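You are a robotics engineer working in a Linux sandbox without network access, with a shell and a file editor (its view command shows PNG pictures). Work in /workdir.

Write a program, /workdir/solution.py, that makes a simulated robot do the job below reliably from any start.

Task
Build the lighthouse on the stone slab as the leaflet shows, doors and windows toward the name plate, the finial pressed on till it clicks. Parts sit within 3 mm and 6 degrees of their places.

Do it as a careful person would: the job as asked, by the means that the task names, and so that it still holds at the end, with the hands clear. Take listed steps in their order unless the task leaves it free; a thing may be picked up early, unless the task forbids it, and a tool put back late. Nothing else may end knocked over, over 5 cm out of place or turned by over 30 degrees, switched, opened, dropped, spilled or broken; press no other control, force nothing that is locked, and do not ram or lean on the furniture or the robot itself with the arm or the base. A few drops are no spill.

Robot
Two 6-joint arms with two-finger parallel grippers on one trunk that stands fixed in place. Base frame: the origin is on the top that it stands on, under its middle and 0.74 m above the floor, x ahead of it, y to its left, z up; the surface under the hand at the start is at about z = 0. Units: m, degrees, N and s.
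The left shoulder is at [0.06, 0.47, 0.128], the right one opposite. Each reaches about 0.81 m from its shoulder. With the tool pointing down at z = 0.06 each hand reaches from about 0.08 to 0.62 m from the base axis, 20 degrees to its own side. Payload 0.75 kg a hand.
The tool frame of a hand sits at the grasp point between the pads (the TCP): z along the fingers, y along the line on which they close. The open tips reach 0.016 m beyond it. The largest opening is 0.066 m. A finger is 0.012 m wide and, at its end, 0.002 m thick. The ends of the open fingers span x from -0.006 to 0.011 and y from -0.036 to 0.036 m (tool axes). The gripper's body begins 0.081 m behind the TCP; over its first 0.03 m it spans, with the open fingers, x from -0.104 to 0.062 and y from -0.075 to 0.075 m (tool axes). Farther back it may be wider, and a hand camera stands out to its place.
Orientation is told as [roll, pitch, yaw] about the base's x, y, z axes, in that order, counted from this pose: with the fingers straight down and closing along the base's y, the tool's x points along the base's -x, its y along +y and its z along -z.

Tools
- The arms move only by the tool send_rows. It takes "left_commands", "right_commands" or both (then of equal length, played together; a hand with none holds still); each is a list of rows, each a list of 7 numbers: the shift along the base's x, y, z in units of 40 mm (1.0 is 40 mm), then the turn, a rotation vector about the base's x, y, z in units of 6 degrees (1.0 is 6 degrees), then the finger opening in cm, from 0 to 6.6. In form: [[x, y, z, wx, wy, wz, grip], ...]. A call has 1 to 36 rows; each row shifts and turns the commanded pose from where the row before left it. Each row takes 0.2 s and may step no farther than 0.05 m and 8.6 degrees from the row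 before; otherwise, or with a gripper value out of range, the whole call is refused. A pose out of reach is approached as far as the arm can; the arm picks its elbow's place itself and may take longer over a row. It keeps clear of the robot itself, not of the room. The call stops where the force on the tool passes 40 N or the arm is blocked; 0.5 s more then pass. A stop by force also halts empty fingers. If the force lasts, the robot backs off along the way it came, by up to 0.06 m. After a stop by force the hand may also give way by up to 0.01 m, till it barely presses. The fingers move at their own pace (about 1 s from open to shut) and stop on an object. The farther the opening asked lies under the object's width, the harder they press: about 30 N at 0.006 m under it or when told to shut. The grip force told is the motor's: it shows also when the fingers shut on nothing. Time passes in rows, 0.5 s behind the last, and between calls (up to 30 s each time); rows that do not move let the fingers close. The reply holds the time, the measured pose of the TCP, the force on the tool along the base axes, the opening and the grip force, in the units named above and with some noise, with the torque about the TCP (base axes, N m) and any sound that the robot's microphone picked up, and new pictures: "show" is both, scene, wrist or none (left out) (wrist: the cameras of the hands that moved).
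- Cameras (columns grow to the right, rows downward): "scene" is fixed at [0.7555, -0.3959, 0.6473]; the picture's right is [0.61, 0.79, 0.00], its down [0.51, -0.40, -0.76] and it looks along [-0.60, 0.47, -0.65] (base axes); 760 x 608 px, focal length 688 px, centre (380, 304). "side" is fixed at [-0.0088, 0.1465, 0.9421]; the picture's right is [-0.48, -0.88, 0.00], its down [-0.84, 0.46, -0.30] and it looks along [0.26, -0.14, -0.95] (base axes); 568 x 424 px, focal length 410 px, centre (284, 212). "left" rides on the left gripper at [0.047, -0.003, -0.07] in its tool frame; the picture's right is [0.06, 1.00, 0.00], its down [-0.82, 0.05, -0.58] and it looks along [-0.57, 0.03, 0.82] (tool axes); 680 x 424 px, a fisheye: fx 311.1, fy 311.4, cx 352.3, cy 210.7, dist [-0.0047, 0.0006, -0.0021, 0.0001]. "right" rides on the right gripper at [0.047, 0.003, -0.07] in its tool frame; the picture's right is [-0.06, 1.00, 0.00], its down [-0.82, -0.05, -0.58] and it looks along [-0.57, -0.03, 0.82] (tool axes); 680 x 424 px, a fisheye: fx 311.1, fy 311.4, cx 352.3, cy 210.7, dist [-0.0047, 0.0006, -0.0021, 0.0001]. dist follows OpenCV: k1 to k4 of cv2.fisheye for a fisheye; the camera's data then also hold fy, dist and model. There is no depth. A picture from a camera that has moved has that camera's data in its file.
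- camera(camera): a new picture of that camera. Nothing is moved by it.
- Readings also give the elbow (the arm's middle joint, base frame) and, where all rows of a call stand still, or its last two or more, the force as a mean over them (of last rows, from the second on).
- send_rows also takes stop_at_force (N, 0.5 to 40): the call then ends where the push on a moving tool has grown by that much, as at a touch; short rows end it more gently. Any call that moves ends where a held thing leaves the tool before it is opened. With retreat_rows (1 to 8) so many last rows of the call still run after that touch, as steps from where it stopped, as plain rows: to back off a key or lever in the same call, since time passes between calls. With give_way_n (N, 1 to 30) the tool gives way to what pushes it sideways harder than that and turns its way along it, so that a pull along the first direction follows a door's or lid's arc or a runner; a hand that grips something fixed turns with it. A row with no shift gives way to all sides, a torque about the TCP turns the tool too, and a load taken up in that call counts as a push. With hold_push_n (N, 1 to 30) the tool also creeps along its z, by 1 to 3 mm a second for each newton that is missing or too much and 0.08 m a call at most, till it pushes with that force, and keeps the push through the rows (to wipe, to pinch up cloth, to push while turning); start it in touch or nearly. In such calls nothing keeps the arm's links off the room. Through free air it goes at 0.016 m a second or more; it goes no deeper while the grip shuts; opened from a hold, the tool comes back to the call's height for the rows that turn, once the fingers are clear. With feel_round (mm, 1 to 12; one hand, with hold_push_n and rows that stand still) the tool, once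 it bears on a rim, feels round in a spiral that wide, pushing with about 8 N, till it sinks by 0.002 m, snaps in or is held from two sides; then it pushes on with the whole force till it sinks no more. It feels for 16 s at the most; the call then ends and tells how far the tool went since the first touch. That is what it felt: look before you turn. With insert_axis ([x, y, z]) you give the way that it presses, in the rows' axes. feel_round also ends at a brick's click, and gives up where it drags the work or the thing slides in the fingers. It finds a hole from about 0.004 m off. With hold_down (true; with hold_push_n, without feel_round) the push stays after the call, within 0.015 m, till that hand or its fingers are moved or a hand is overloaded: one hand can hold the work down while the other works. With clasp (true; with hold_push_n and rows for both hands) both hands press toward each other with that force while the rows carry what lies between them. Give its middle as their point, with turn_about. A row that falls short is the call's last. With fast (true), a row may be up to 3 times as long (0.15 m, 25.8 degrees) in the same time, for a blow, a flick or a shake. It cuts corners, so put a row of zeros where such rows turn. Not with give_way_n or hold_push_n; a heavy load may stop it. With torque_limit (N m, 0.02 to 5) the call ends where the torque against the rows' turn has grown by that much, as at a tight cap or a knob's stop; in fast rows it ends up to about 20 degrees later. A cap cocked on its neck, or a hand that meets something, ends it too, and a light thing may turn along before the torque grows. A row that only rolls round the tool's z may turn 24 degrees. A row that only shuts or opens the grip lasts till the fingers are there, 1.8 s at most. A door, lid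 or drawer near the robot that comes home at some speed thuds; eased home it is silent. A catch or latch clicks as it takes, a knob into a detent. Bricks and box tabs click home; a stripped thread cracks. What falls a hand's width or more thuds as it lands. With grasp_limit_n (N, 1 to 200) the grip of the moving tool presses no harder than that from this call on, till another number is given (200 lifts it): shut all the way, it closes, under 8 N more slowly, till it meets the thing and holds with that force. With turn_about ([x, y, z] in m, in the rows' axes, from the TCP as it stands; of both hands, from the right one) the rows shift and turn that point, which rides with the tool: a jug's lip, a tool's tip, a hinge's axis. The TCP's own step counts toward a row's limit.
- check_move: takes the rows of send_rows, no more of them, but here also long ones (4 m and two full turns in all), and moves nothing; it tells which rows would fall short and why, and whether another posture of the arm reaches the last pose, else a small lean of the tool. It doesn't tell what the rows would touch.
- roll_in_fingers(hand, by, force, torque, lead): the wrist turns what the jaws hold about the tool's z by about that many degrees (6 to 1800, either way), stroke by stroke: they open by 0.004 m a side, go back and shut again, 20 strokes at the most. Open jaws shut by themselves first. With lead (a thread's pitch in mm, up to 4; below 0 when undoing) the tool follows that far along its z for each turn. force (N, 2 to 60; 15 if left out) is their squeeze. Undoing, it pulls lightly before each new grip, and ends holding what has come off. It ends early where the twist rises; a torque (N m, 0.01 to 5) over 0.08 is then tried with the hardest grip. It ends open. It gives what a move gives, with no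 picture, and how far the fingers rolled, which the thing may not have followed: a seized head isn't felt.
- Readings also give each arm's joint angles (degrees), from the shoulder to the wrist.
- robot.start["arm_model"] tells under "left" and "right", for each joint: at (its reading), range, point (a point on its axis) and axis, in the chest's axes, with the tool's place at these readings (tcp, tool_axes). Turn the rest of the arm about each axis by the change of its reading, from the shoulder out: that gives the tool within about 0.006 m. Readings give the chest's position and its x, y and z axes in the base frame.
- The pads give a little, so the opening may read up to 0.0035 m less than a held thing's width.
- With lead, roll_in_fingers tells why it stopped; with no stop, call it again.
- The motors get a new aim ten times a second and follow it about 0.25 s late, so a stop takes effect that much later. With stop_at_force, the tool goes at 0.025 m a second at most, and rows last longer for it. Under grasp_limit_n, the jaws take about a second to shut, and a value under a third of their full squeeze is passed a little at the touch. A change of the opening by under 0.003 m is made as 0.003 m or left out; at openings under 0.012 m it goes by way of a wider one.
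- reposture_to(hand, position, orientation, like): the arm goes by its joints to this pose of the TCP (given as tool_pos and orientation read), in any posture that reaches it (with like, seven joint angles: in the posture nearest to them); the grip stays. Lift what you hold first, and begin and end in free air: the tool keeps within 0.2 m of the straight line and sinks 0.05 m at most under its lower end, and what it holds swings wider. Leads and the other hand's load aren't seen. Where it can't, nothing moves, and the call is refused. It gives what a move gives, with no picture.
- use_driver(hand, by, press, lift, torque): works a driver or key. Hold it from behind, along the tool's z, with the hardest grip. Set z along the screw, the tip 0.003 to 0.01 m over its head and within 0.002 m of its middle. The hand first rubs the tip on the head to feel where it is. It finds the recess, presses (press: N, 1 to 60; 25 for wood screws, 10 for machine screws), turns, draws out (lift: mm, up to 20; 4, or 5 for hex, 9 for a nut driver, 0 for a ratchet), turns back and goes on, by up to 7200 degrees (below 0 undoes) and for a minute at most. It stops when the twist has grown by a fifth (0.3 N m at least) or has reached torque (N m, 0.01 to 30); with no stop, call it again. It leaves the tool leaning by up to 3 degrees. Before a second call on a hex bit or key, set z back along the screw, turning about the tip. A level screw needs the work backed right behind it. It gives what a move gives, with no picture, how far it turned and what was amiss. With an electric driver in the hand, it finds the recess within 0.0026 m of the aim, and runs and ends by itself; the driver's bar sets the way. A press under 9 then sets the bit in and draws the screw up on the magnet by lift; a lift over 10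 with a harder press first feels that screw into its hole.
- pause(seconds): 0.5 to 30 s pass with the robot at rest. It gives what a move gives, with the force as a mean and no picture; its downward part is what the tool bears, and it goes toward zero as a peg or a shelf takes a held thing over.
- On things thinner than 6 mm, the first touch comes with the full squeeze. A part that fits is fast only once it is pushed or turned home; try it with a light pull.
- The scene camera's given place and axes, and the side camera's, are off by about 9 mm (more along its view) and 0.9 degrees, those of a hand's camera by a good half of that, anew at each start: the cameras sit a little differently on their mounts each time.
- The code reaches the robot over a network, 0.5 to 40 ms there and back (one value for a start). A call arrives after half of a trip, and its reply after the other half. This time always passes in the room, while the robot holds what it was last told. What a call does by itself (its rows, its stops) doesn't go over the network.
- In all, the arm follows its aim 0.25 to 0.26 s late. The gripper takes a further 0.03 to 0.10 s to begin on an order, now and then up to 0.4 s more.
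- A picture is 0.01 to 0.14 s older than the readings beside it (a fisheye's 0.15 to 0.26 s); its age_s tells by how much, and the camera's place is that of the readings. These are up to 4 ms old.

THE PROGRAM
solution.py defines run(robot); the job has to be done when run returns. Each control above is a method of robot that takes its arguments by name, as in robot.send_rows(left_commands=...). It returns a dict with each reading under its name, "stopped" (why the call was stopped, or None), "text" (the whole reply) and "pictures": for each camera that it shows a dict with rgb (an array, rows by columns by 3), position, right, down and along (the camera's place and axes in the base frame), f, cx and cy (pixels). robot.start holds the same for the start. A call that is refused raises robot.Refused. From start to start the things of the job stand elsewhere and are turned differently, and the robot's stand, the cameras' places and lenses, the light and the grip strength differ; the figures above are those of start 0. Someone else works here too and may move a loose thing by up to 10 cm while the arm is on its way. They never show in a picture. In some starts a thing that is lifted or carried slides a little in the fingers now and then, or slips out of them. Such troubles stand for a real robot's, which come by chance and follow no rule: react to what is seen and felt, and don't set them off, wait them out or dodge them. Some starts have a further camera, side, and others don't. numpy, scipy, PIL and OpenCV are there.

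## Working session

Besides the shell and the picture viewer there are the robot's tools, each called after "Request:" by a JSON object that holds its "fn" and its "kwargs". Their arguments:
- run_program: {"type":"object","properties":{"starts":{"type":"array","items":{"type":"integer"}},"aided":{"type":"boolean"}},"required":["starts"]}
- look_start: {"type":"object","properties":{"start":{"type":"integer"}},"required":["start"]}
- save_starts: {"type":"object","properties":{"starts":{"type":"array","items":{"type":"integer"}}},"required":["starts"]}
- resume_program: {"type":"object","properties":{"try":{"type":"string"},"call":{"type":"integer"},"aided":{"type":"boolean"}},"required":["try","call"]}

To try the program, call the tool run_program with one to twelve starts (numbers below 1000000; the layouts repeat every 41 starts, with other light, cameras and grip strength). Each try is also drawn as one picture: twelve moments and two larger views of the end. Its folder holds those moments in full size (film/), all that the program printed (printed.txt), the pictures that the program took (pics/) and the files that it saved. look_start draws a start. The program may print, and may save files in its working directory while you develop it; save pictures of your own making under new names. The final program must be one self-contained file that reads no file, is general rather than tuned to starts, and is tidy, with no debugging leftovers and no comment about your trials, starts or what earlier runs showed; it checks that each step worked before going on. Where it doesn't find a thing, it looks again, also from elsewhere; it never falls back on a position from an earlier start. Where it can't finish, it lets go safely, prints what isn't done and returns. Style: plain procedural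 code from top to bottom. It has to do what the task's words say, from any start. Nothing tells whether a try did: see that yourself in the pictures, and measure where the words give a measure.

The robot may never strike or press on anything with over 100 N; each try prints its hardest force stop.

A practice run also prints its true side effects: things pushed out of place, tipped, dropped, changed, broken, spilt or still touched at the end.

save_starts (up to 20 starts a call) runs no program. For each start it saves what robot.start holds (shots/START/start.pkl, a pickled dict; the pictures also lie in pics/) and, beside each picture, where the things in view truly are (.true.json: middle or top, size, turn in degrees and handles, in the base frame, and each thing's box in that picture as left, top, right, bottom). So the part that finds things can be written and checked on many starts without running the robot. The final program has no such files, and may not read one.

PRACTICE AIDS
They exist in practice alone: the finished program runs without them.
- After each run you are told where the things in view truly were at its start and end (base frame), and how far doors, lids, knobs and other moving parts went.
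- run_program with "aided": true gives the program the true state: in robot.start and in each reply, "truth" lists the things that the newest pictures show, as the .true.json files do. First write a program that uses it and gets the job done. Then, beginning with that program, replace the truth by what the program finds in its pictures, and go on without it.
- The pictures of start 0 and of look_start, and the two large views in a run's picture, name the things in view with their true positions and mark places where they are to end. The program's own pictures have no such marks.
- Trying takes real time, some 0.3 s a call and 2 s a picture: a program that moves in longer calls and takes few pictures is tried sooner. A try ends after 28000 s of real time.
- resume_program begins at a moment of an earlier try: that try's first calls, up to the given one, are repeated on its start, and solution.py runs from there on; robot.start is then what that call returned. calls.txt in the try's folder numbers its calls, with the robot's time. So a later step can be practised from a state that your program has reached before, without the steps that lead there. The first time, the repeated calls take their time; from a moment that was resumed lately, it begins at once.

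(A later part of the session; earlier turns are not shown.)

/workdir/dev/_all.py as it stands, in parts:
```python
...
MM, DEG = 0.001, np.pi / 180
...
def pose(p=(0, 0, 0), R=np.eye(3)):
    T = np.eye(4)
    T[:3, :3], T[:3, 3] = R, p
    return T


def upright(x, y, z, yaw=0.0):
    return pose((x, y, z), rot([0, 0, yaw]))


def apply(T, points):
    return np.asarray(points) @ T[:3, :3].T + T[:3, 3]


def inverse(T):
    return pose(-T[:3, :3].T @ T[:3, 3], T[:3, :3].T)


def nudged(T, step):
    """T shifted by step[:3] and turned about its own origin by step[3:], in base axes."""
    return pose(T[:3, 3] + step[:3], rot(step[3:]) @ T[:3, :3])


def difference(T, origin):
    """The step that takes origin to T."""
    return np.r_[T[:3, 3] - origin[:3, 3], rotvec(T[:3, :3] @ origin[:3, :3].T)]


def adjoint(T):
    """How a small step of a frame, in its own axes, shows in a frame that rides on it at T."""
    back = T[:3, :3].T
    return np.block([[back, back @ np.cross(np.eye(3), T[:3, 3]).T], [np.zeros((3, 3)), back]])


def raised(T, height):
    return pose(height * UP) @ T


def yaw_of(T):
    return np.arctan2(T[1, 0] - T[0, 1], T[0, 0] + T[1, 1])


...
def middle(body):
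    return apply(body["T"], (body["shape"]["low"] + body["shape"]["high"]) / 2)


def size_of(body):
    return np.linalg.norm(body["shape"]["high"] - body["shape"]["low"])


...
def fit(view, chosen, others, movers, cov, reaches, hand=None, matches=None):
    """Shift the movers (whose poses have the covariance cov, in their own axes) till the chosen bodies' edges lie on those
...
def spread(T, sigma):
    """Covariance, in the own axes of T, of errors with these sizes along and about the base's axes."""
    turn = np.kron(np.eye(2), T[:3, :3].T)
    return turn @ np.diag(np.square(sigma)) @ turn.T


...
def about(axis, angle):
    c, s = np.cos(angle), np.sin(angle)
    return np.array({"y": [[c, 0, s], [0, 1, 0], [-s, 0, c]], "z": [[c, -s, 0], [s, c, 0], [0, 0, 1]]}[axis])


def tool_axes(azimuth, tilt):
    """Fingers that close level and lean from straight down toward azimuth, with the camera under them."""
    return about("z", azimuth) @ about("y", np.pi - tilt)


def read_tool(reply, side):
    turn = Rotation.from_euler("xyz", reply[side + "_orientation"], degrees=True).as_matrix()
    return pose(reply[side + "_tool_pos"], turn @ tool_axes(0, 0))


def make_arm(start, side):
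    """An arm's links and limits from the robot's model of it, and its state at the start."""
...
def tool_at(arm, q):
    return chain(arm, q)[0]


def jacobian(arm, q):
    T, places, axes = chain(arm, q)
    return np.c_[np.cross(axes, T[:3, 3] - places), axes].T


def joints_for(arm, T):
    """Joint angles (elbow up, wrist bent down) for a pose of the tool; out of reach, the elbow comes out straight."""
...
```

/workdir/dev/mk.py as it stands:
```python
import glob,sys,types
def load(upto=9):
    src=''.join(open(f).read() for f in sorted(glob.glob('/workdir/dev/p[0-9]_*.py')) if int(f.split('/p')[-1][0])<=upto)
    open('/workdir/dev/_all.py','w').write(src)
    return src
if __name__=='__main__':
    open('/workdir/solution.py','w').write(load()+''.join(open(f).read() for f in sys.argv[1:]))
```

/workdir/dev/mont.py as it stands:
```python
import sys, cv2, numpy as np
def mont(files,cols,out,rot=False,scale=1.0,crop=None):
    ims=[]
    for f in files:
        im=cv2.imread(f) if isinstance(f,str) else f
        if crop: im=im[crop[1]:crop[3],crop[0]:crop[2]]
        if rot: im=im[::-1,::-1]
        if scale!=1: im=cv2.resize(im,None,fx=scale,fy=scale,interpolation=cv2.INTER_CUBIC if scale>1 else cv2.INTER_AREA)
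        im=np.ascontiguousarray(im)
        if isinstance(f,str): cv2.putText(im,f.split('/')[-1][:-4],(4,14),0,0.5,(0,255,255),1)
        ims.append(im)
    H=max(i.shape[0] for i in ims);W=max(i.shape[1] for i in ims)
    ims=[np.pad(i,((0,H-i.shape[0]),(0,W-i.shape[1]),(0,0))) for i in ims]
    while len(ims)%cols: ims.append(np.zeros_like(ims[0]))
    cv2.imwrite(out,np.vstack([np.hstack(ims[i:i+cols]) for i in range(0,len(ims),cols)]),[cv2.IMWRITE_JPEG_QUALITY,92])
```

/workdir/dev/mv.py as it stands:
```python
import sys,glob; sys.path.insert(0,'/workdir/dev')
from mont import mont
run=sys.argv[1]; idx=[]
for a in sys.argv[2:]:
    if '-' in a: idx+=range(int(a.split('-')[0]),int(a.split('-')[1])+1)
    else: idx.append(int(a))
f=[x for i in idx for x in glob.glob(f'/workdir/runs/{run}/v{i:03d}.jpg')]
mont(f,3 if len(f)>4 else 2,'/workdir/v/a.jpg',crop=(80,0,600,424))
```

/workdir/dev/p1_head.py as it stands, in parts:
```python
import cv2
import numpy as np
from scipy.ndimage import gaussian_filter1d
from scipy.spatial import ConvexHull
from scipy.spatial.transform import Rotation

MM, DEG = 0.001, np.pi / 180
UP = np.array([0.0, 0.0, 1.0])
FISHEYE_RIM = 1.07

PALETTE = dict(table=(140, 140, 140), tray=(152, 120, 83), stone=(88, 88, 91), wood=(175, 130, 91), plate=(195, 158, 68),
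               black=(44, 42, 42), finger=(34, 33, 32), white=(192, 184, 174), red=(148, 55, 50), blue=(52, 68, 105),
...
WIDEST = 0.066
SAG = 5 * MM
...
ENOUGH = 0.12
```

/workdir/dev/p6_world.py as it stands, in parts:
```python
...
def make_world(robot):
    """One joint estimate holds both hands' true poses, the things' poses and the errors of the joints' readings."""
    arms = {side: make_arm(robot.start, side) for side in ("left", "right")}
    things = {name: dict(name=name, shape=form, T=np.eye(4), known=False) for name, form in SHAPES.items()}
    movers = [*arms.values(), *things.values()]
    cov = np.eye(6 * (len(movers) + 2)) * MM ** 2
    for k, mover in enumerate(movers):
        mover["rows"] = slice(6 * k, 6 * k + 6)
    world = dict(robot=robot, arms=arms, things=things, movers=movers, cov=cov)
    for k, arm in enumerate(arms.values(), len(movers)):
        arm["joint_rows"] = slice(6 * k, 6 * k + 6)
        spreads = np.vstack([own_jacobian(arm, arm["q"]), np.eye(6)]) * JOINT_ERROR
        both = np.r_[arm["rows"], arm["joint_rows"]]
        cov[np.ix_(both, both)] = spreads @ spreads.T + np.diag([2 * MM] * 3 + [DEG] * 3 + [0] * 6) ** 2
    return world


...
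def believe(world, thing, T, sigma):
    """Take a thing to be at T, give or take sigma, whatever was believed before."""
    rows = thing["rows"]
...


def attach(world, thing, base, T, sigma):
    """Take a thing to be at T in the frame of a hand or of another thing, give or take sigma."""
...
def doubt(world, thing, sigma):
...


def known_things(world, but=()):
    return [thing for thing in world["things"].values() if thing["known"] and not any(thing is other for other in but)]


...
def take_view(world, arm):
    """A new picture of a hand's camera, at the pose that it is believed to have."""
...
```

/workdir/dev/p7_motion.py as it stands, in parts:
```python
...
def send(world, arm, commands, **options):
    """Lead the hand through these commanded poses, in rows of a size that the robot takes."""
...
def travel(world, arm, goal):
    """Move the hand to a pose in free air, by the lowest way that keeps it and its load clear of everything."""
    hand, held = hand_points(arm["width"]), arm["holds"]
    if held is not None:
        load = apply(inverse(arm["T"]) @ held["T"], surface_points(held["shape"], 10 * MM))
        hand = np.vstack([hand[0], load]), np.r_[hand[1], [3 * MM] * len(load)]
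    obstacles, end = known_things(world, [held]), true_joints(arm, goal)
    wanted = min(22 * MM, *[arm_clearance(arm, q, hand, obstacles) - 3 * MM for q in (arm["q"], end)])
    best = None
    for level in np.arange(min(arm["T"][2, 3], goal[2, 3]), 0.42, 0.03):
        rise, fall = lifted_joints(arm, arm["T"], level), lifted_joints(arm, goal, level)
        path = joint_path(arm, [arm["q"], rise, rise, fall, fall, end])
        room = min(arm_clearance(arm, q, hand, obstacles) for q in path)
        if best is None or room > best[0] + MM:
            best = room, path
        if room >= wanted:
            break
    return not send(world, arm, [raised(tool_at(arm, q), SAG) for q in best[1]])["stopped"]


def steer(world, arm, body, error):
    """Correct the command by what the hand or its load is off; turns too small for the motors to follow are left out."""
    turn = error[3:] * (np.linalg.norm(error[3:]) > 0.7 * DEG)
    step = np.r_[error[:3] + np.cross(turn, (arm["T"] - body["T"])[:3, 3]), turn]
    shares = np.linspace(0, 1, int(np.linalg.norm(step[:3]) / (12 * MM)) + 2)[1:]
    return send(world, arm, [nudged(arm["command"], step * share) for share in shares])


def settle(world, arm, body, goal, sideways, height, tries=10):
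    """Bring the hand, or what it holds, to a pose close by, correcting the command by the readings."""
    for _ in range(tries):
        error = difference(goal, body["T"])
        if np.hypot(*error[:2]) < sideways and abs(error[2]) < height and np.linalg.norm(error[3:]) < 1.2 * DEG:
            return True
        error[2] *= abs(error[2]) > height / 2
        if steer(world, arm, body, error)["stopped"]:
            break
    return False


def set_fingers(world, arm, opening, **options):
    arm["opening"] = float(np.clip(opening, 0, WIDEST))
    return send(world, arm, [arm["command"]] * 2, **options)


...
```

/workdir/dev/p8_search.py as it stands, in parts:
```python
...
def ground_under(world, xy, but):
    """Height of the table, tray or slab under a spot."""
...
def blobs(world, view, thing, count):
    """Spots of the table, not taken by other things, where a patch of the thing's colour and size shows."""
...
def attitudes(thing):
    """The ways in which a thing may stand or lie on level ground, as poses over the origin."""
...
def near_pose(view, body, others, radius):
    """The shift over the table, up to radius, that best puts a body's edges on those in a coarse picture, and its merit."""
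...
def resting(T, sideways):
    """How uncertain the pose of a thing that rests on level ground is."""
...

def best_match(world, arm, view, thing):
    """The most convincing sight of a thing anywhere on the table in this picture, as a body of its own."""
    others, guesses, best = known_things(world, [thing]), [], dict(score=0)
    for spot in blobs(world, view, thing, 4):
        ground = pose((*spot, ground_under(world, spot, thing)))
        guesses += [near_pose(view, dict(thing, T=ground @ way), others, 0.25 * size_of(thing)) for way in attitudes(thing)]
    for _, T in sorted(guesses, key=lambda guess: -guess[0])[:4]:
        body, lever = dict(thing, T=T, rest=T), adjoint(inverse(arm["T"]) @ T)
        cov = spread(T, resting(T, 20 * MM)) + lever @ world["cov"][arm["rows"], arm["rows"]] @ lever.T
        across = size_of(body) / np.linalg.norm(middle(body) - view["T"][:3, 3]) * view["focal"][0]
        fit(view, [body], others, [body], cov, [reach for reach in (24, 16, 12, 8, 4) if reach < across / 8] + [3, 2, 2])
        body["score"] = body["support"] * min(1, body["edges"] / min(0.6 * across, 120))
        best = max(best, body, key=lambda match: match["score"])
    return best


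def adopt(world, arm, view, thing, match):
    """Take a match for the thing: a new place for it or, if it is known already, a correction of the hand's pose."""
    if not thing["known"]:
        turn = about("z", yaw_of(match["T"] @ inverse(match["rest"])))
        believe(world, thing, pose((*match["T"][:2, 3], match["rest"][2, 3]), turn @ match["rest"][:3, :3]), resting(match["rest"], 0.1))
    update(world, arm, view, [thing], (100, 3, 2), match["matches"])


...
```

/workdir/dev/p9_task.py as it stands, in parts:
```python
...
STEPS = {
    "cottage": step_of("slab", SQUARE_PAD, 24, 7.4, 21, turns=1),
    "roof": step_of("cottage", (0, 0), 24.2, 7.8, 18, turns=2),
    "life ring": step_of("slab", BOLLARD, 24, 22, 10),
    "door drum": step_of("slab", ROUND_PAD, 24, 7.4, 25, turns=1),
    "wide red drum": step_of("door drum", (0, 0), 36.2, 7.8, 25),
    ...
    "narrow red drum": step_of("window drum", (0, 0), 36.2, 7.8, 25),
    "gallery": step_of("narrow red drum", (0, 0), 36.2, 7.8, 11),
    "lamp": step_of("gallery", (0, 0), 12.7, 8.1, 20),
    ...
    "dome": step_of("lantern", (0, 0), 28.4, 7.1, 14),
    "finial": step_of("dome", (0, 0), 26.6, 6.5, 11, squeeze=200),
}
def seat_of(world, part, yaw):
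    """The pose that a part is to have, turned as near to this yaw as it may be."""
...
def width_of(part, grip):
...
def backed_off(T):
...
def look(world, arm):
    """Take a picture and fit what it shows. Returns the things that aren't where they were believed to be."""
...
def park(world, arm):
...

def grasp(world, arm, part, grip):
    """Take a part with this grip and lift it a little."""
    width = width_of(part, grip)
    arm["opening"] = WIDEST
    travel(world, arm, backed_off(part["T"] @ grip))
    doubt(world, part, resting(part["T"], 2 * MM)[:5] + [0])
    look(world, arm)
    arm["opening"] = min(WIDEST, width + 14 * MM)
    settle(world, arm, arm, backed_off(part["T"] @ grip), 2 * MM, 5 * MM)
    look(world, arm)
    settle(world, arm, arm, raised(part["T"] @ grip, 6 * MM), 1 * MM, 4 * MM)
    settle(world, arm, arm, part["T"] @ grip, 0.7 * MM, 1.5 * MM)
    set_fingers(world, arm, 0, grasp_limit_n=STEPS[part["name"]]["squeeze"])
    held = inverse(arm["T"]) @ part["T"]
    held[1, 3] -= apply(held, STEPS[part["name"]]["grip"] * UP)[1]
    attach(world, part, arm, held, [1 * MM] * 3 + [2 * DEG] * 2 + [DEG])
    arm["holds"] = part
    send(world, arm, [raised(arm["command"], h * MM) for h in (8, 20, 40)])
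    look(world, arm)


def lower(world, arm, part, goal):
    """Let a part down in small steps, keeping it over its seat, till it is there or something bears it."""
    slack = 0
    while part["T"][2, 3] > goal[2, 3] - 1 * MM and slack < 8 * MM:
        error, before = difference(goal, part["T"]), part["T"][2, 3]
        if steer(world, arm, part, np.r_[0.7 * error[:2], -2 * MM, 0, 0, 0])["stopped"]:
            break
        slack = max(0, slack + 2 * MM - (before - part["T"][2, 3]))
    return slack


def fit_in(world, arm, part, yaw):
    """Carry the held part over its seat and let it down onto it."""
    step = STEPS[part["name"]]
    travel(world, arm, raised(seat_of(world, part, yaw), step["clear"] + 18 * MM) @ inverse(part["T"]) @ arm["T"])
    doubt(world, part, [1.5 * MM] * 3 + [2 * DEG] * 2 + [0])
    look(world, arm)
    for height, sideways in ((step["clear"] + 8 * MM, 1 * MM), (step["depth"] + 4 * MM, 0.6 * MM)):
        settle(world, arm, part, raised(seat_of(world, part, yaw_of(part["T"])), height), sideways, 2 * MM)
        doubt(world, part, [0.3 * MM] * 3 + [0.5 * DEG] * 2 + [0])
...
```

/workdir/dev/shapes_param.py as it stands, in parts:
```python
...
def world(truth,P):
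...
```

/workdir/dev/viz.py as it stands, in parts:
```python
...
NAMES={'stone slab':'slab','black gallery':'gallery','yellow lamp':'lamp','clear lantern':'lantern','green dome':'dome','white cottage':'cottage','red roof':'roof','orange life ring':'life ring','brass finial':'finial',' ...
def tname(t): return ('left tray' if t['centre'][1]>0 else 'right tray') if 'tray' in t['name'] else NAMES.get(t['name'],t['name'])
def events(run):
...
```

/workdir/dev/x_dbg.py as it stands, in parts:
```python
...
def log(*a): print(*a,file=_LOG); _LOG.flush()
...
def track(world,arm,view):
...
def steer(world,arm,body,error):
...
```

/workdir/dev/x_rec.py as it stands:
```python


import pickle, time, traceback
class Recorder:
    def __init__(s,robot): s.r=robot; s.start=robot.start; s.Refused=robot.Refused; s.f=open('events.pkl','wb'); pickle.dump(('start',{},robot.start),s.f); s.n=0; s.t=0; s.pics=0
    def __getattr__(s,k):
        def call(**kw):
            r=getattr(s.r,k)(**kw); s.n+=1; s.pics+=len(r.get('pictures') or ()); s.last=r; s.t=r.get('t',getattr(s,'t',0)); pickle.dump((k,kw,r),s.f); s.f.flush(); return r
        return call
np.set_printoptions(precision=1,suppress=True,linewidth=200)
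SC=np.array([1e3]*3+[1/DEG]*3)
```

View /workdir/v/a.jpg

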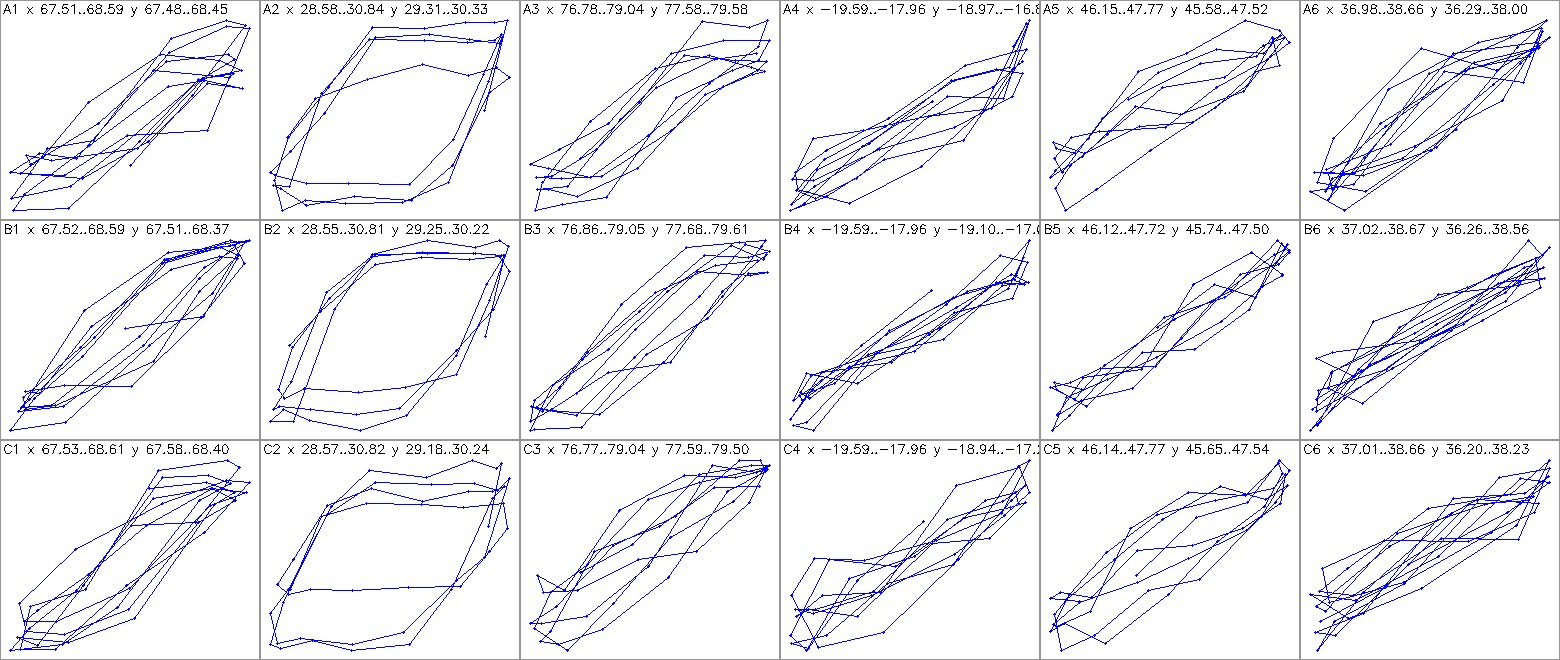

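```bash
cd /workdir; export OMP_NUM_THREADS=1; cat > dev/x_play.py <<'E'

import pickle
def run(robot):
    arms={s:make_arm(robot.start,s) for s in('left','right')}; LOG=[]
    for a in arms.values(): a['band']=np.outer([-1,1],[.08,.4,.27,.05,.08,.03])*DEG; a['dir']=np.zeros(6)
    def go(Q,big=False):
        R={}
        for s,a in arms.items():
            R[s]=[]
            for T in Q[s]:
                d=difference(T,a['command']); n=int(max(1,np.ceil(np.linalg.norm(d[:3])/.02),np.ceil(np.linalg.norm(d[3:])/DEG/7))); a['command']=T
                R[s]+=[[*map(float,d[:3]/n/.04),*map(float,d[3:]/n/DEG/6),6.6]]*n
        n=max(map(len,R.values()))
        r=robot.send_rows(**{s+'_commands':v+[[0,0,0,0,0,0,6.6]]*(n-len(v)) for s,v in R.items()},show='none')
        for s,a in arms.items():
            q0=a['q']; a['tool']=read_tool(r,s); a['q']=joints_for(a,a['tool']); gap=joints_for(a,a['command'])-a['q']; dq=a['q']-q0; B=a['band']
            way=np.sign(dq)*(np.abs(dq)>.1*DEG); r_=gap-np.where(way>0,B[1],B[0])
            if big: B+=np.where(way!=0,r_,gap-B.mean(0))
            else:
                same=way==a['dir']
                B[1]+=.7*r_*((way>0)|(way<0)&same); B[0]+=.7*r_*((way<0)|(way>0)&same)
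                B[1]=np.where(way==0,np.maximum(B[1],gap),B[1]); B[0]=np.where(way==0,np.minimum(B[0],gap),B[0])
                m=B.mean(0); B[0]=np.minimum(B[0],m); B[1]=np.maximum(B[1],m)
            a['dir']=np.where(way!=0,way,a['dir'])
    rng=np.random.default_rng(1)
    for k,T0 in enumerate((dict(left=pose((.22,.15,.2),tool_axes(-60*DEG,25*DEG)),right=pose((.32,0.0,.24),tool_axes(60*DEG,45*DEG))),
               dict(left=pose((.28,.25,.12),tool_axes(-30*DEG,30*DEG)),right=pose((.3,0.0,.12),tool_axes(40*DEG,30*DEG))))):
      for rep in range(5):
        for mode in 'ABCD':
            go({s:[raised(T,.05)] for s,T in T0.items()},True); go({s:[raised(T,.014)] for s,T in T0.items()},True)
            G={s:a['tool'][:3,3]+np.r_[rng.uniform(-.002,.002,2),0] for s,a in arms.items()}
            for it in range(9):
                Q={}
                for s,a in arms.items():
                    d=np.r_[(G[s]-a['tool'][:3,3])[:2],-.0015,0,0,0]; LOG.append((k,mode,rep,s,it,a['tool'][:3,3]-G[s]))
                    if mode=='A': T=nudged(a['command'],d*[.7,.7,1,0,0,0])
                    else:
                        J=jacobian(a,a['q']); e=np.linalg.solve(J,d*([.8,.8,1,0,0,0] if mode!='D' else [.55,.55,1,0,0,0])); gap=joints_for(a,a['command'])-a['q']; B=a['band']
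                        t=np.clip(e*np.linalg.norm(J[:3],axis=0)/.0002,-1,1)
                        T=tool_at(a,a['q']+e+gap+np.where(t>0,B[1]-gap,B[0]-gap)*np.abs(t))
                    Q[s]=[T] if mode in 'AB' else [T@pose(R=about('z',2*DEG)),T]
                go(Q)
    pickle.dump((LOG,arms),open('log.pkl','wb'))
    np.set_printoptions(precision=2,suppress=True,linewidth=200)
    for k in (0,1):
      for s in arms:
        for mode in 'ABCD':
            E=np.array([[d*1e3 for kk,m,r,h,i,d in LOG if (kk,m,h,r)==(k,mode,s,rep)] for rep in range(5)])
            print(k,s[0],mode,np.sqrt((E[...,:2]**2).sum(-1).mean(0)),'dz %.1f sd %.1f'%(np.diff(E[...,2]).mean(),np.diff(E[...,2]).std()))
E
python3 dev/mk.py dev/x_play.py
```

```text
(no output)
```

Request:
{"fn": "run_program", "kwargs": {"starts": [1], "aided": true}}

```text
start 1: the program ran to its end; ended at 388 s after 440 calls; force stops 0; side effects: none; picture: runs/016_start1/film.png
truly, at the start (base frame, m): stone slab middle [0.313, 0.057, 0.023], turned -83.0 degrees; door drum middle [0.372, 0.335, 0.027], turned -88.0 degrees; wide red drum middle [0.27, 0.237, 0.027], turned -88.0 degrees; window drum middle [0.267, 0.332, 0.027], turned -88.0 degrees; narrow red drum middle [0.375, 0.24, 0.027], turned -88.0 degrees; black gallery middle [0.38, -0.124, 0.017], turned -93.0 degrees; yellow lamp middle [0.385, -0.187, 0.019], turned -93.0 degrees; clear lantern middle [0.377, -0.242, 0.023], turned -93.0 degrees; green dome middle [0.313, -0.118, 0.022], turned -93.0 degrees; white cottage middle [0.25, -0.125, 0.021], turned -93.0 degrees; red roof middle [0.245, -0.219, 0.021], turned -93.0 degrees; orange life ring middle [0.312, -0.238, 0.01], turned -93.0 degrees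; brass finial middle [0.32, -0.178, 0.016], turned -93.0 degrees; lantern tray middle [0.315, -0.178, 0.008], turned -93.0 degrees; tower tray middle [0.323, 0.284, 0.008], turned -88.0 degrees; lighthouse leaflet middle [0.588, 0.121, 0.133], turned -81.0 degrees
truly, at the end (base frame, m): stone slab middle [0.313, 0.057, 0.023], turned -83.0 degrees; door drum middle [0.372, 0.335, 0.027], turned -88.0 degrees; wide red drum middle [0.27, 0.237, 0.027], turned -88.0 degrees; window drum middle [0.267, 0.332, 0.027], turned -88.0 degrees; narrow red drum middle [0.375, 0.24, 0.027], turned -88.0 degrees; black gallery middle [0.38, -0.124, 0.017], turned -93.0 degrees; yellow lamp middle [0.385, -0.187, 0.019], turned -93.0 degrees; clear lantern middle [0.377, -0.242, 0.023], turned -93.0 degrees; green dome middle [0.313, -0.118, 0.022], turned -93.0 degrees; white cottage middle [0.25, -0.125, 0.021], turned -93.0 degrees; red roof middle [0.245, -0.219, 0.021], turned -93.0 degrees; orange life ring middle [0.312, -0.238, 0.01], turned -93.0 degrees; brass finial middle [0.32, -0.178, 0.016], turned -93.0 degrees; tower tray middle [0.323, 0.284, 0.008], turned -88.0 degrees; lantern tray middle [0.315, -0.178, 0.008], turned -93.0 degrees; lighthouse leaflet middle [0.588, 0.121, 0.133], turned -81.0 degrees
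0 l A [1.62 1.03 0.65 0.33 0.39 0.53 0.64 0.51 0.69] dz -1.4 sd 0.8
0 l B [1.66 0.83 0.83 0.68 0.59 0.47 0.54 0.35 0.6 ] dz -1.7 sd 0.9
0 l C [1.83 0.81 0.44 0.65 0.74 0.8  0.78 0.51 0.64] dz -1.7 sd 0.9
0 l D [1.84 1.1  0.8  0.58 0.6  0.65 0.5  0.87 0.69] dz -1.6 sd 0.7
0 r A [1.67 1.4  0.87 0.6  0.58 0.55 0.81 0.54 0.4 ] dz -1.1 sd 0.9
0 r B [1.73 1.   0.56 1.42 0.85 0.71 0.73 0.53 0.59] dz -1.2 sd 1.9
0 r C [1.34 1.44 0.73 1.09 0.85 0.76 0.7  0.8  0.43] dz -1.6 sd 0.9
0 r D [1.36 3.29 1.88 1.04 0.86 0.7  0.49 0.53 0.43] dz -0.7 sd 3.6
1 l A [1.33 1.03 0.7  0.54 0.55 0.52 0.48 0.44 0.66] dz -1.6 sd 0.4
1 l B [1.57 5.4  1.59 1.44 1.3  1.22 1.01 0.91 0.74] dz -1.1 sd 2.6
1 l C [1.43 1.6  0.71 1.03 0.62 0.88 0.59 0.97 0.46] dz -1.3 sd 2.3
1 l D [1.67 0.88 0.52 0.62 0.61 0.45 0.59 0.7  0.48] dz -1.8 sd 0.7
1 r A [1.33 1.25 1.27 1.36 0.55 0.6  0.79 0.91 0.84] dz -1.5 sd 0.6
1 r B [1.58 2.85 1.56 0.59 0.94 1.08 1.05 0.59 0.69] dz -2.0 sd 1.6
1 r C [1.31 1.29 1.24 0.46 1.71 2.74 1.11 0.81 0.53] dz -2.5 sd 2.4
1 r D [1.74 1.51 0.78 0.83 0.73 1.51 1.94 1.16 0.65] dz -2.4 sd 1.8
```

```bash
cd /workdir; export OMP_NUM_THREADS=1; cat > /tmp/j.py <<'E'
import sys; sys.path.insert(0,'/workdir/dev')
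from viz import *
n=0
for i,(k,kw,r) in enumerate(events('014_start1')):
    if k=='camera':
        t={tname(t):t for t in r['truth']}; print(n,[(x,t[x]['centre']) for x in('right tray','life ring') if x in t]) if n in (3,4,10,11,12,13,18,19,20,21) else 0; n+=1
    if 123<=i<=127 and k!='camera': print(r['text'][:900].replace('\n','; '))
E
python3 /tmp/j.py; python3 dev/mv.py 014_start1 12 19 20 23
```

```text
3 [('right tray', [0.315, -0.178, 0.008]), ('life ring', [0.312, -0.238, 0.01])]
4 [('right tray', [0.315, -0.178, 0.008]), ('life ring', [0.312, -0.238, 0.01])]
10 [('right tray', [0.315, -0.178, 0.008]), ('life ring', [0.312, -0.238, 0.01])]
11 [('right tray', [0.315, -0.178, 0.008]), ('life ring', [0.312, -0.238, 0.01])]
12 [('right tray', [0.315, -0.178, 0.008]), ('life ring', [0.312, -0.238, 0.01])]
13 [('right tray', [0.315, -0.178, 0.008]), ('life ring', [0.312, -0.238, 0.01])]
18 [('right tray', [0.315, -0.178, 0.008]), ('life ring', [0.312, -0.238, 0.01])]
19 [('right tray', [0.315, -0.178, 0.008]), ('life ring', [0.312, -0.238, 0.01])]
t: 161.8; left_tool_pos: [0.3443, 0.4213, 0.3262]; left_orientation: [-0.4, 0.1, 1.0]; left_contact_force: [4.0, -1.8, 3.4]; left_wrist_torque: [-0.05, -0.12, 0.02]; left_grip_width: 0.066; left_grasp_force: 0.0; left_joint angles: [9.5, -10.7, 0.0, 82.8, 0.4, 107.9, 10.5]; left_elbow: [0.063, 0.4691, 0.4339]; right_tool_pos: [0.3077, -0.2354, 0.0291]; right_orientation: [1.3, -29.5, -34.0]; right_contact_force: [-0.3, 1.0, 2.3]; right_wrist_torque: [-0.11, 0.07, -0.09]; right_grip_width: 0.0432; right_grasp_force: 0.1; right_joint angles: [60.2, 10.7, 0.0, 123.4, -37.7, 53.5, 118.8]; right_elbow: [0.1169, -0.3711, 0.4119]; right joints allow a turn about the tool's z of: [50.0, -290.0]; chest position: [-0.0, 0.0001, 0.1281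]; chest axes: [[1.0, 0.0, 0.0], [0.0, 1.0, 0.0], [0.0, 0.0, 1.0]]
t: 162.5; left_tool_pos: [0.3443, 0.4213, 0.3262]; left_orientation: [-0.4, 0.1, 1.0]; left_contact_force: [3.9, -0.9, 2.7]; left_wrist_torque: [-0.07, -0.14, -0.02]; left_grip_width: 0.066; left_grasp_force: 0.1; left_joint angles: [9.5, -10.7, 0.0, 82.8, 0.4, 107.9, 10.5]; left_elbow: [0.063, 0.4691, 0.4339]; right_tool_pos: [0.308, -0.2356, 0.0229]; right_orientation: [1.3, -29.5, -34.1]; right_contact_force: [0.2, 1.2, 2.9]; right_wrist_torque: [-0.13, 0.08, -0.14]; right_grip_width: 0.0432; right_grasp_force: 0.5; right_joint angles: [60.1, 11.5, 0.0, 123.8, -38.3, 52.4, 119.8]; right_elbow: [0.1188, -0.367, 0.4099]; right joints allow a turn about the tool's z of: [50.0, -290.0]; chest position: [-0.0, 0.0001, 0.1281]; chest axes: [[1.0, 0.0, 0.0], [0.0, 1.0, 0.0], [0.0, 0.0, 1.0]]
t: 164.6; left_tool_pos: [0.3443, 0.4213, 0.3262]; left_orientation: [-0.4, 0.1, 1.0]; left_contact_force: [4.8, -1.0, 2.6]; left_mean force: [4.88, -1.08, 3.0]; left_wrist_torque: [-0.03, -0.13, 0.0]; left_grip_width: 0.066; left_grasp_force: 0.1; left_joint angles: [9.5, -10.7, 0.0, 82.8, 0.4, 107.9, 10.5]; left_elbow: [0.063, 0.47, 0.4339]; right_tool_pos: [0.3088, -0.2364, 0.0228]; right_orientation: [1.1, -29.8, -33.7]; right_contact_force: [-0.2, 0.4, 8.5]; right_mean force: [-1.42, -0.59, 6.67]; right_wrist_torque: [-0.2, 0.04, -0.11]; right_grip_width: 0.0282; right_grasp_force: 15.9; right_joint angles: [60.1, 11.6, 0.0, 123.8, -38.8, 52.5, 119.8]; right_elbow: [0.1188, -0.367, 0.4099]; right joints allow a turn about the tool's z of: [50.0, -290.0]; chest position: [-0.0, 0.0001, 0.1281]; chest axes: [[1.0, 0.0, 0.0001], [0.0, 1.0, -0.0001], [-0.0001, 0.0001, 1.0]]
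t: 165.8; left_tool_pos: [0.3443, 0.4213, 0.3262]; left_orientation: [-0.4, 0.1, 1.0]; left_contact_force: [5.1, -0.8, 2.9]; left_wrist_torque: [-0.07, -0.17, 0.0]; left_grip_width: 0.066; left_grasp_force: 0.0; left_joint angles: [9.5, -10.7, 0.0, 82.8, 0.4, 107.9, 10.5]; left_elbow: [0.063, 0.4691, 0.434]; right_tool_pos: [0.3067, -0.2406, 0.052]; right_orientation: [-0.4, -29.5, -33.2]; right_contact_force: [0.0, 0.0, -4.7]; right_wrist_torque: [0.07, -0.06, 0.12]; right_grip_width: 0.0281; right_grasp_force: 16.2; right_joint angles: [59.8, 7.5, 0.0, 122.3, -35.4, 57.9, 114.4]; right_elbow: [0.109, -0.3849, 0.418]; right joints allow a turn about the tool's z of: [60.0, -290.0]; chest position: [-0.0, 0.0001, 0.1281]; chest axes: [[1.0, 0.0, 0.0], [0.0, 1.0, 0.0], [0.0, 0.0, 1.0]]
t: 166.5; left_tool_pos: [0.3443, 0.4213, 0.3262]; left_orientation: [-0.4, 0.1, 1.0]; left_contact_force: [4.4, -1.4, 3.2]; left_mean force: [4.77, -0.83, 3.31]; left_wrist_torque: [-0.04, -0.16, -0.01]; left_grip_width: 0.066; left_grasp_force: 0.1; left_joint angles: [9.5, -10.7, 0.0, 82.8, 0.4, 107.9, 10.5]; left_elbow: [0.063, 0.4691, 0.434]; right_tool_pos: [0.3068, -0.2403, 0.0524]; right_orientation: [-0.4, -29.5, -33.1]; right_contact_force: [-0.2, 0.1, -4.7]; right_mean force: [0.05, 0.27, -4.08]; right_wrist_torque: [0.11, -0.08, 0.08]; right_grip_width: 0.0281; right_grasp_force: 16.1; right_joint angles: [59.8, 7.5, 0.0, 122.2, -35.4, 57.9, 114.3]; right_elbow: [0.109, -0.3849, 0.418]; right joints allow a turn about the tool's z of: [60.0, -290.0]; chest position: [-0.0, 0.0001, 0.1281]; chest axes: [[1.0, 0.0, 0.0], [0.0, 1.0, 0.0], [0.0, 0.0, 1.0]]
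20 [('right tray', [0.317, -0.176, 0.008]), ('life ring', [0.31, -0.243, 0.039])]
21 [('right tray', [0.317, -0.176, 0.008]), ('life ring', [0.283, 0.005, 0.076])]
```

View /workdir/v/a.jpg

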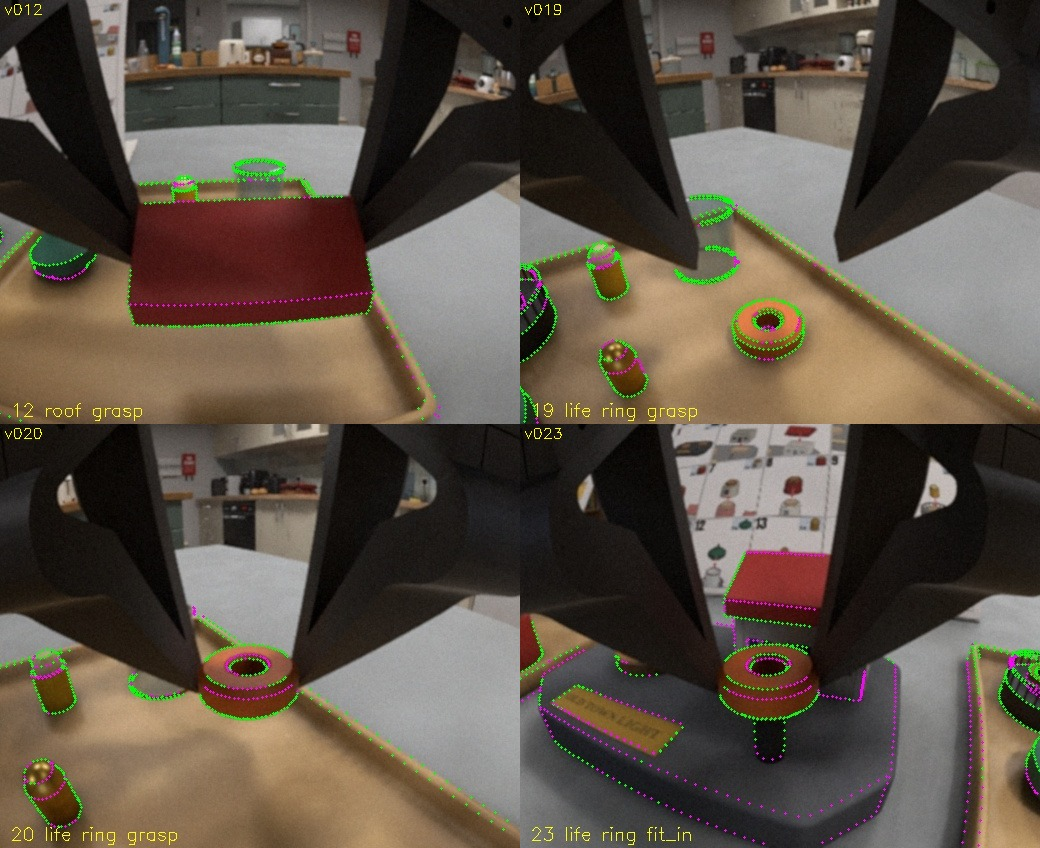

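```bash
cd /workdir; export OMP_NUM_THREADS=1; python3 - <<'E'
p='/workdir/dev/p6_world.py'; s=open(p).read()
s=s.replace('''def known_things(''','''def loosen(world):
    """Allow for things having been nudged a little: the slab with what is built on it, the others each by itself."""
    slab = world["things"]["slab"]
    riders = np.zeros((len(world["cov"]), 6))
    for thing in known_things(world, [arm["holds"] for arm in world["arms"].values()]):
        if thing is slab or thing["built"]:
            riders[thing["rows"]] = adjoint(inverse(slab["T"]) @ thing["T"])
        doubt(world, thing, NUDGE * (0.12 if thing is slab or thing["built"] else 1))
    world["cov"] += riders @ spread(slab["T"], NUDGE) @ riders.T


def known_things(''').replace('known=False)','known=False, built=False)')
open(p,'w').write(s)
p='/workdir/dev/p1_head.py'; s=open(p).read()
s=s.replace('ENOUGH','NUDGE = np.array([1.2 * MM, 1.2 * MM, 0.1 * MM, 0, 0, 0.5 * DEG])\nENOUGH')
open(p,'w').write(s)
p='/workdir/dev/p7_motion.py'; s=open(p).read()
s=s.replace('''    return not send(world, arm, [raised(tool''','''    loosen(world)
    return not send(world, arm, [raised(tool''')
a=s.index('def settle'); b=s.index('def set_fingers')
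s=s[:a]+'''def sink(world, arm, body, goal, sideways, height):
    """Bring the hand, or what it holds, down to a pose close by in ever smaller steps, correcting the command by the
    readings. It keeps from going back up, since the joints' friction throws it sideways when it does."""
    for _ in range(14):
        error = difference(goal, body["T"])
        off, above = np.hypot(*error[:2]), -error[2]
        if off < sideways and abs(above) < height and np.linalg.norm(error[3:]) < 1.5 * DEG:
            return True
        drop = 0.7 * above if above < -height else max(0, min(0.8 * above, above - 2 * off + sideways))
        if steer(world, arm, body, np.r_[error[:2] * (0.7 if off < 4 * MM else 0.95), -drop, 0.8 * error[3:]])["stopped"]:
            break
    return False


'''+s[b:]
s=s.replace("np.linalg.norm(error[3:]) > 0.7 * DEG","np.linalg.norm(error[3:]) > 0.6 * DEG")
open(p,'w').write(s)

p='/workdir/dev/p8_search.py'; s=open(p).read()
a=s.index('def best_match'); b=s.index('def adopt')
s=s[:a]+'''def match_from(world, arm, view, thing, T, sigma):
    """A body like the thing, fitted to the picture from a guess at its pose, with a score for how convincing that is."""
    body, lever = dict(thing, T=T, rest=T), adjoint(inverse(arm["T"]) @ T)
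    cov = spread(T, sigma) + lever @ world["cov"][arm["rows"], arm["rows"]] @ lever.T * (sigma[0] > 5 * MM)
    scale = view["focal"][0] / np.linalg.norm(middle(body) - view["T"][:3, 3])
    reaches = [reach for reach in (24, 16, 12, 8, 4) if reach < scale * min(size_of(body) / 8, 3 * sigma[0])]
    fit(view, [body], known_things(world, [thing]), [body], cov, reaches + [3, 2, 2])
    body["score"] = body["support"] * min(1, body["edges"] / min(0.6 * scale * size_of(body), 120))
    return body


def best_match(world, arm, view, thing):
    """The most convincing sight of a thing anywhere on the table in this picture."""
    others, guesses = known_things(world, [thing]), []
    for spot in blobs(world, view, thing, 4):
        ground = pose((*spot, ground_under(world, spot, thing)))
        guesses += [near_pose(view, dict(thing, T=ground @ way), others, 0.25 * size_of(thing)) for way in attitudes(thing)]
    guesses.sort(key=lambda guess: -guess[0])
    return max([match_from(world, arm, view, thing, T, resting(T, 20 * MM)) for _, T in guesses[:4]] + [dict(score=0)],
               key=lambda match: match["score"])


'''+s[b:]
open(p,'w').write(s)

p='/workdir/dev/p9_task.py'; s=open(p).read()
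s=s.replace('BOLLARD, 24, 22, 10)','BOLLARD, 24, 22, 12)').replace('36.2, 7.8, 11)','36.2, 7.8, 13)').replace('6.5, 11,','6.5, 12,')
a=s.index('def grasp')
s=s[:a]+'''def grasp(world, arm, part, grip):
    """Take a part with this grip and lift it a little."""
    width = width_of(part, grip)
    arm["opening"] = WIDEST
    travel(world, arm, backed_off(part["T"] @ grip))
    look(world, arm)
    arm["opening"] = min(WIDEST, width + 14 * MM)
    sink(world, arm, arm, raised(part["T"] @ grip, 22 * MM), 2 * MM, 4 * MM)
    look(world, arm)
    sink(world, arm, arm, part["T"] @ grip, 0.8 * MM, 1 * MM)
    set_fingers(world, arm, 0, grasp_limit_n=STEPS[part["name"]]["squeeze"])
    held = inverse(arm["T"]) @ part["T"]
    held[1, 3] -= apply(held, STEPS[part["name"]]["grip"] * UP)[1]
    attach(world, part, arm, held, [1 * MM] * 3 + [2 * DEG] * 2 + [DEG])
    arm["holds"] = part
    send(world, arm, [raised(arm["command"], h * MM) for h in (8, 20, 40)])
    loosen(world)
    look(world, arm)


def misfit(world, part):
    """The step that would take a part to its seat."""
    return difference(seat_of(world, part, yaw_of(part["T"])), part["T"])


def lower(world, arm, part, aside):
    """Let a part down in small steps, slowest just over the rim of its seat, till something bears it.
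    Returns how far the command has then gone beyond."""
    depth, slack = STEPS[part["name"]]["depth"], 0
    for _ in range(30):
        error, before = misfit(world, part) + np.r_[aside, 0, 0, 0, 0], part["T"][2, 3]
        gap = -error[2] - depth
        if slack > 5.5 * MM or gap < -depth - 2 * MM:
            break
        drop = 0.4 * MM if gap > 0 and np.hypot(*error[:2]) > 0.3 * MM + 0.15 * gap else 1.5 * MM if gap > -MM else 2.5 * MM
        if steer(world, arm, part, np.r_[error[:2] * (0.6 if gap > -MM else 0.3), -drop, 0, 0, 0])["stopped"]:
            break
        slack = max(0, slack + drop - (before - part["T"][2, 3])) * (gap < 2 * MM)
    return slack


def fit_in(world, arm, part, yaw):
    """Carry the held part over its seat and let it down onto it."""
    step = STEPS[part["name"]]
    travel(world, arm, raised(seat_of(world, part, yaw), step["clear"] + 22 * MM) @ inverse(part["T"]) @ arm["T"])
    for attempt, aside in enumerate(np.array([(0, 0), (0, 0), (1, 0), (-1, 0), (0, 1), (0, -1)]) * 0.9 * MM):
        doubt(world, part, [1.5 * MM] * 3 + [2 * DEG] * 2 + [0])
        look(world, arm)
        if step["clear"] > step["depth"] and not attempt:
            sink(world, arm, part, raised(seat_of(world, part, yaw_of(part["T"])), step["clear"] + 3 * MM), 1.5 * MM, 3 * MM)
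        sink(world, arm, part, raised(seat_of(world, part, yaw_of(part["T"])), step["depth"] + 7 * MM), 0.8 * MM, 2 * MM)
        doubt(world, part, [0.3 * MM] * 3 + [0.5 * DEG] * 2 + [0])
        look(world, arm)
        slack = lower(world, arm, part, about("z", yaw_of(arm["T"] @ pose(R=tool_axes(0, 0))))[:2, :2] @ aside)
        doubt(world, part, [0.7 * MM] * 3 + [3 * DEG] * 2 + [0])
        loosen(world)
        look(world, arm)
        if -misfit(world, part)[2] < step["depth"] - 3.5 * MM:
            send(world, arm, [raised(arm["command"], slack)])
            return True
        send(world, arm, [raised(arm["command"], slack + h * MM) for h in (0, 10, 24)])
    return False


def let_go(world, arm, part):
    """Open the fingers, draw back and see whether the part sits right."""
    arm["holds"] = None
    set_fingers(world, arm, arm["width"] + 12 * MM)
    away = difference(backed_off(arm["T"]), arm["T"])
    send(world, arm, [nudged(arm["command"], away * share) for share in (0.2, 0.5, 1)])
    set_fingers(world, arm, WIDEST)
    loosen(world)
    left_at, view = part["T"], take_view(world, arm)
    part["known"] = False
    track(world, arm, view)
    match = max((match_from(world, arm, view, part, T, [1.5 * MM] * 3 + [3 * DEG] * 2 + [DEG])
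                 for T in (seat_of(world, part, yaw_of(left_at)), left_at)), key=lambda match: match["score"])
    believe(world, part, match["T"], [3 * MM] * 3 + [5 * DEG] * 2 + [DEG])
    track(world, arm, view)
    error = misfit(world, part)
    if part["support"] > ENOUGH and np.hypot(*error[:2]) < 2.5 * MM and abs(error[2]) < 2 * MM and np.linalg.norm(error[3:]) < 4 * DEG:
        base = world["things"][STEPS[part["name"]]["base"]]
        T = upright(*(part["T"][:2, 3] + error[:2] / 2), part["T"][2, 3] + error[2], yaw_of(part["T"]))
        attach(world, part, base, inverse(base["T"]) @ T, [0.4 * MM] * 2 + [0.1 * MM] + [0.1 * DEG] * 2 + [DEG])
        part["built"] = True
    return part["built"]
'''
open(p,'w').write(s)
p='/workdir/dev/x_aid.py'; s=open(p).read()
a=s.index('        grasp(world')
s=s[:a]+'''        grasp(world,arm,part,plan['grip']); n0=_n[0]; ok=fit_in(world,arm,part,plan['yaw']); n0=(_n[0]-n0)//3
        if n=='finial':
            for i in range(14):
                e=misfit(world,part); r=steer(world,arm,part,np.r_[.5*e[:2],-.003,0,0,0]); log([l for l in r['text'].split('\\n') if not l.startswith(('left','right','chest','t:'))])
                if 'click' in r['text'] or r['stopped']: break
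            look(world,arm); send(world,arm,[raised(arm['command'],.003*i)])
        ok2=let_go(world,arm,part); print(n,n0,ok,ok2)
        if not ok2: break
    park(world,last)
'''
open(p,'w').write(s)
E
python3 dev/mk.py dev/x_rec.py dev/x_dbg.py dev/x_aid.py
```

```text
(no output)
```

Request:
{"fn": "run_program", "kwargs": {"starts": [1,5], "aided": true}}

```text
start 1: the program ran to its end; ended at 736 s after 570 calls; force stops 0; side effects: lh finial on the floor; picture: runs/017_start1/film.png
truly, at the start (base frame, m): stone slab middle [0.313, 0.057, 0.023], turned -83.0 degrees; door drum middle [0.372, 0.335, 0.027], turned -88.0 degrees; wide red drum middle [0.27, 0.237, 0.027], turned -88.0 degrees; window drum middle [0.267, 0.332, 0.027], turned -88.0 degrees; narrow red drum middle [0.375, 0.24, 0.027], turned -88.0 degrees; black gallery middle [0.38, -0.124, 0.017], turned -93.0 degrees; yellow lamp middle [0.385, -0.187, 0.019], turned -93.0 degrees; clear lantern middle [0.377, -0.242, 0.023], turned -93.0 degrees; green dome middle [0.313, -0.118, 0.022], turned -93.0 degrees; white cottage middle [0.25, -0.125, 0.021], turned -93.0 degrees; red roof middle [0.245, -0.219, 0.021], turned -93.0 degrees; orange life ring middle [0.312, -0.238, 0.01], turned -93.0 degrees; brass finial middle [0.32, -0.178, 0.016], turned -93.0 degrees; lantern tray middle [0.315, -0.178, 0.008], turned -93.0 degrees; tower tray middle [0.323, 0.284, 0.008], turned -88.0 degrees; lighthouse leaflet middle [0.588, 0.121, 0.133], turned -81.0 degrees
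truly, at the end (base frame, m): stone slab middle [0.313, 0.057, 0.023], turned -83.0 degrees; door drum middle [0.317, 0.094, 0.046], turned -83.0 degrees; wide red drum middle [0.317, 0.094, 0.082], turned 0.0 degrees; window drum middle [0.317, 0.093, 0.118], turned -82.0 degrees; narrow red drum middle [0.317, 0.093, 0.154], turned -1.0 degrees; black gallery middle [0.317, 0.093, 0.18], turned 16.0 degrees; yellow lamp middle [0.316, 0.093, 0.195], turned 18.0 degrees; clear lantern middle [0.317, 0.093, 0.199], turned 1.0 degrees; green dome middle [0.317, 0.094, 0.227], turned -32.0 degrees; white cottage middle [0.34, 0.015, 0.04], turned -83.0 degrees; red roof middle [0.339, 0.014, 0.065], turned -84.0 degrees; orange life ring middle [0.283, 0.006, 0.029], turned -2.0 degrees; brass finial middle [-0.943, -0.819, -0.733], turned 79.0 degrees; tower tray middle [0.323, 0.284, 0.008], turned -88.0 degrees; toy boat middle [0.25, 0.6, 0.018], turned -20.0 degrees; lantern tray middle [0.315, -0.178, 0.008], turned -93.0 degrees
cottage 1 True True
roof 1 True True
life ring 1 True True
door drum 1 True True
wide red drum 1 True True
window drum 1 True True
narrow red drum 1 True True
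gallery 1 True True
lamp 1 True True
lantern 1 True True
dome 1 True True
finial 1 True False

start 5: the program ran to its end; ended at 608 s after 477 calls; force stops 0; side effects: none; picture: runs/017_start5/film.png
truly, at the start (base frame, m): stone slab middle [0.289, 0.059, 0.023], turned 176.0 degrees; door drum middle [0.357, 0.341, 0.027], turned -97.0 degrees; wide red drum middle [0.241, 0.26, 0.027], turned -97.0 degrees; window drum middle [0.253, 0.354, 0.027], turned -97.0 degrees; narrow red drum middle [0.345, 0.247, 0.027], turned -97.0 degrees; black gallery middle [0.381, -0.126, 0.017], turned -88.0 degrees; yellow lamp middle [0.391, -0.189, 0.019], turned -88.0 degrees; clear lantern middle [0.388, -0.244, 0.023], turned -88.0 degrees; green dome middle [0.314, -0.126, 0.022], turned -88.0 degrees; white cottage middle [0.251, -0.138, 0.021], turned -88.0 degrees; red roof middle [0.254, -0.233, 0.021], turned -88.0 degrees; orange life ring middle [0.323, -0.246, 0.01], turned -88.0 degrees; brass finial middle [0.326, -0.186, 0.016], turned -88.0 degrees; lantern tray middle [0.321, -0.186, 0.008], turned -88.0 degrees; lighthouse leaflet middle [0.593, 0.074, 0.133], turned -88.0 degrees; tower tray middle [0.301, 0.297, 0.008], turned -97.0 degrees
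truly, at the end (base frame, m): stone slab middle [0.289, 0.06, 0.023], turned 176.0 degrees; door drum middle [0.325, 0.048, 0.046], turned 176.0 degrees; wide red drum middle [0.326, 0.048, 0.082], turned 0.0 degrees; window drum middle [0.326, 0.048, 0.118], turned 176.0 degrees; narrow red drum middle [0.326, 0.048, 0.154], turned 0.0 degrees; black gallery middle [0.326, 0.048, 0.18], turned 0.0 degrees; yellow lamp middle [0.326, 0.048, 0.195], turned 4.0 degrees; clear lantern middle [0.388, -0.244, 0.023], turned -88.0 degrees; green dome middle [0.314, -0.126, 0.022], turned -88.0 degrees; white cottage middle [0.243, 0.041, 0.04], turned 176.0 degrees; red roof middle [0.242, 0.041, 0.065], turned -5.0 degrees; orange life ring middle [0.243, 0.099, 0.029], turned 15.0 degrees; brass finial middle [0.326, -0.186, 0.016], turned -88.0 degrees; tower tray middle [0.301, 0.297, 0.008], turned -97.0 degrees; toy boat middle [0.25, 0.6, 0.018], turned -20.0 degrees; lantern tray middle [0.321, -0.186, 0.008], turned -88.0 degrees
cottage 1 True True
roof 1 True True
life ring 1 True True
door drum 1 True True
wide red drum 1 True True
window drum 1 True True
narrow red drum 1 True True
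gallery 1 True True
lamp 1 True False
```

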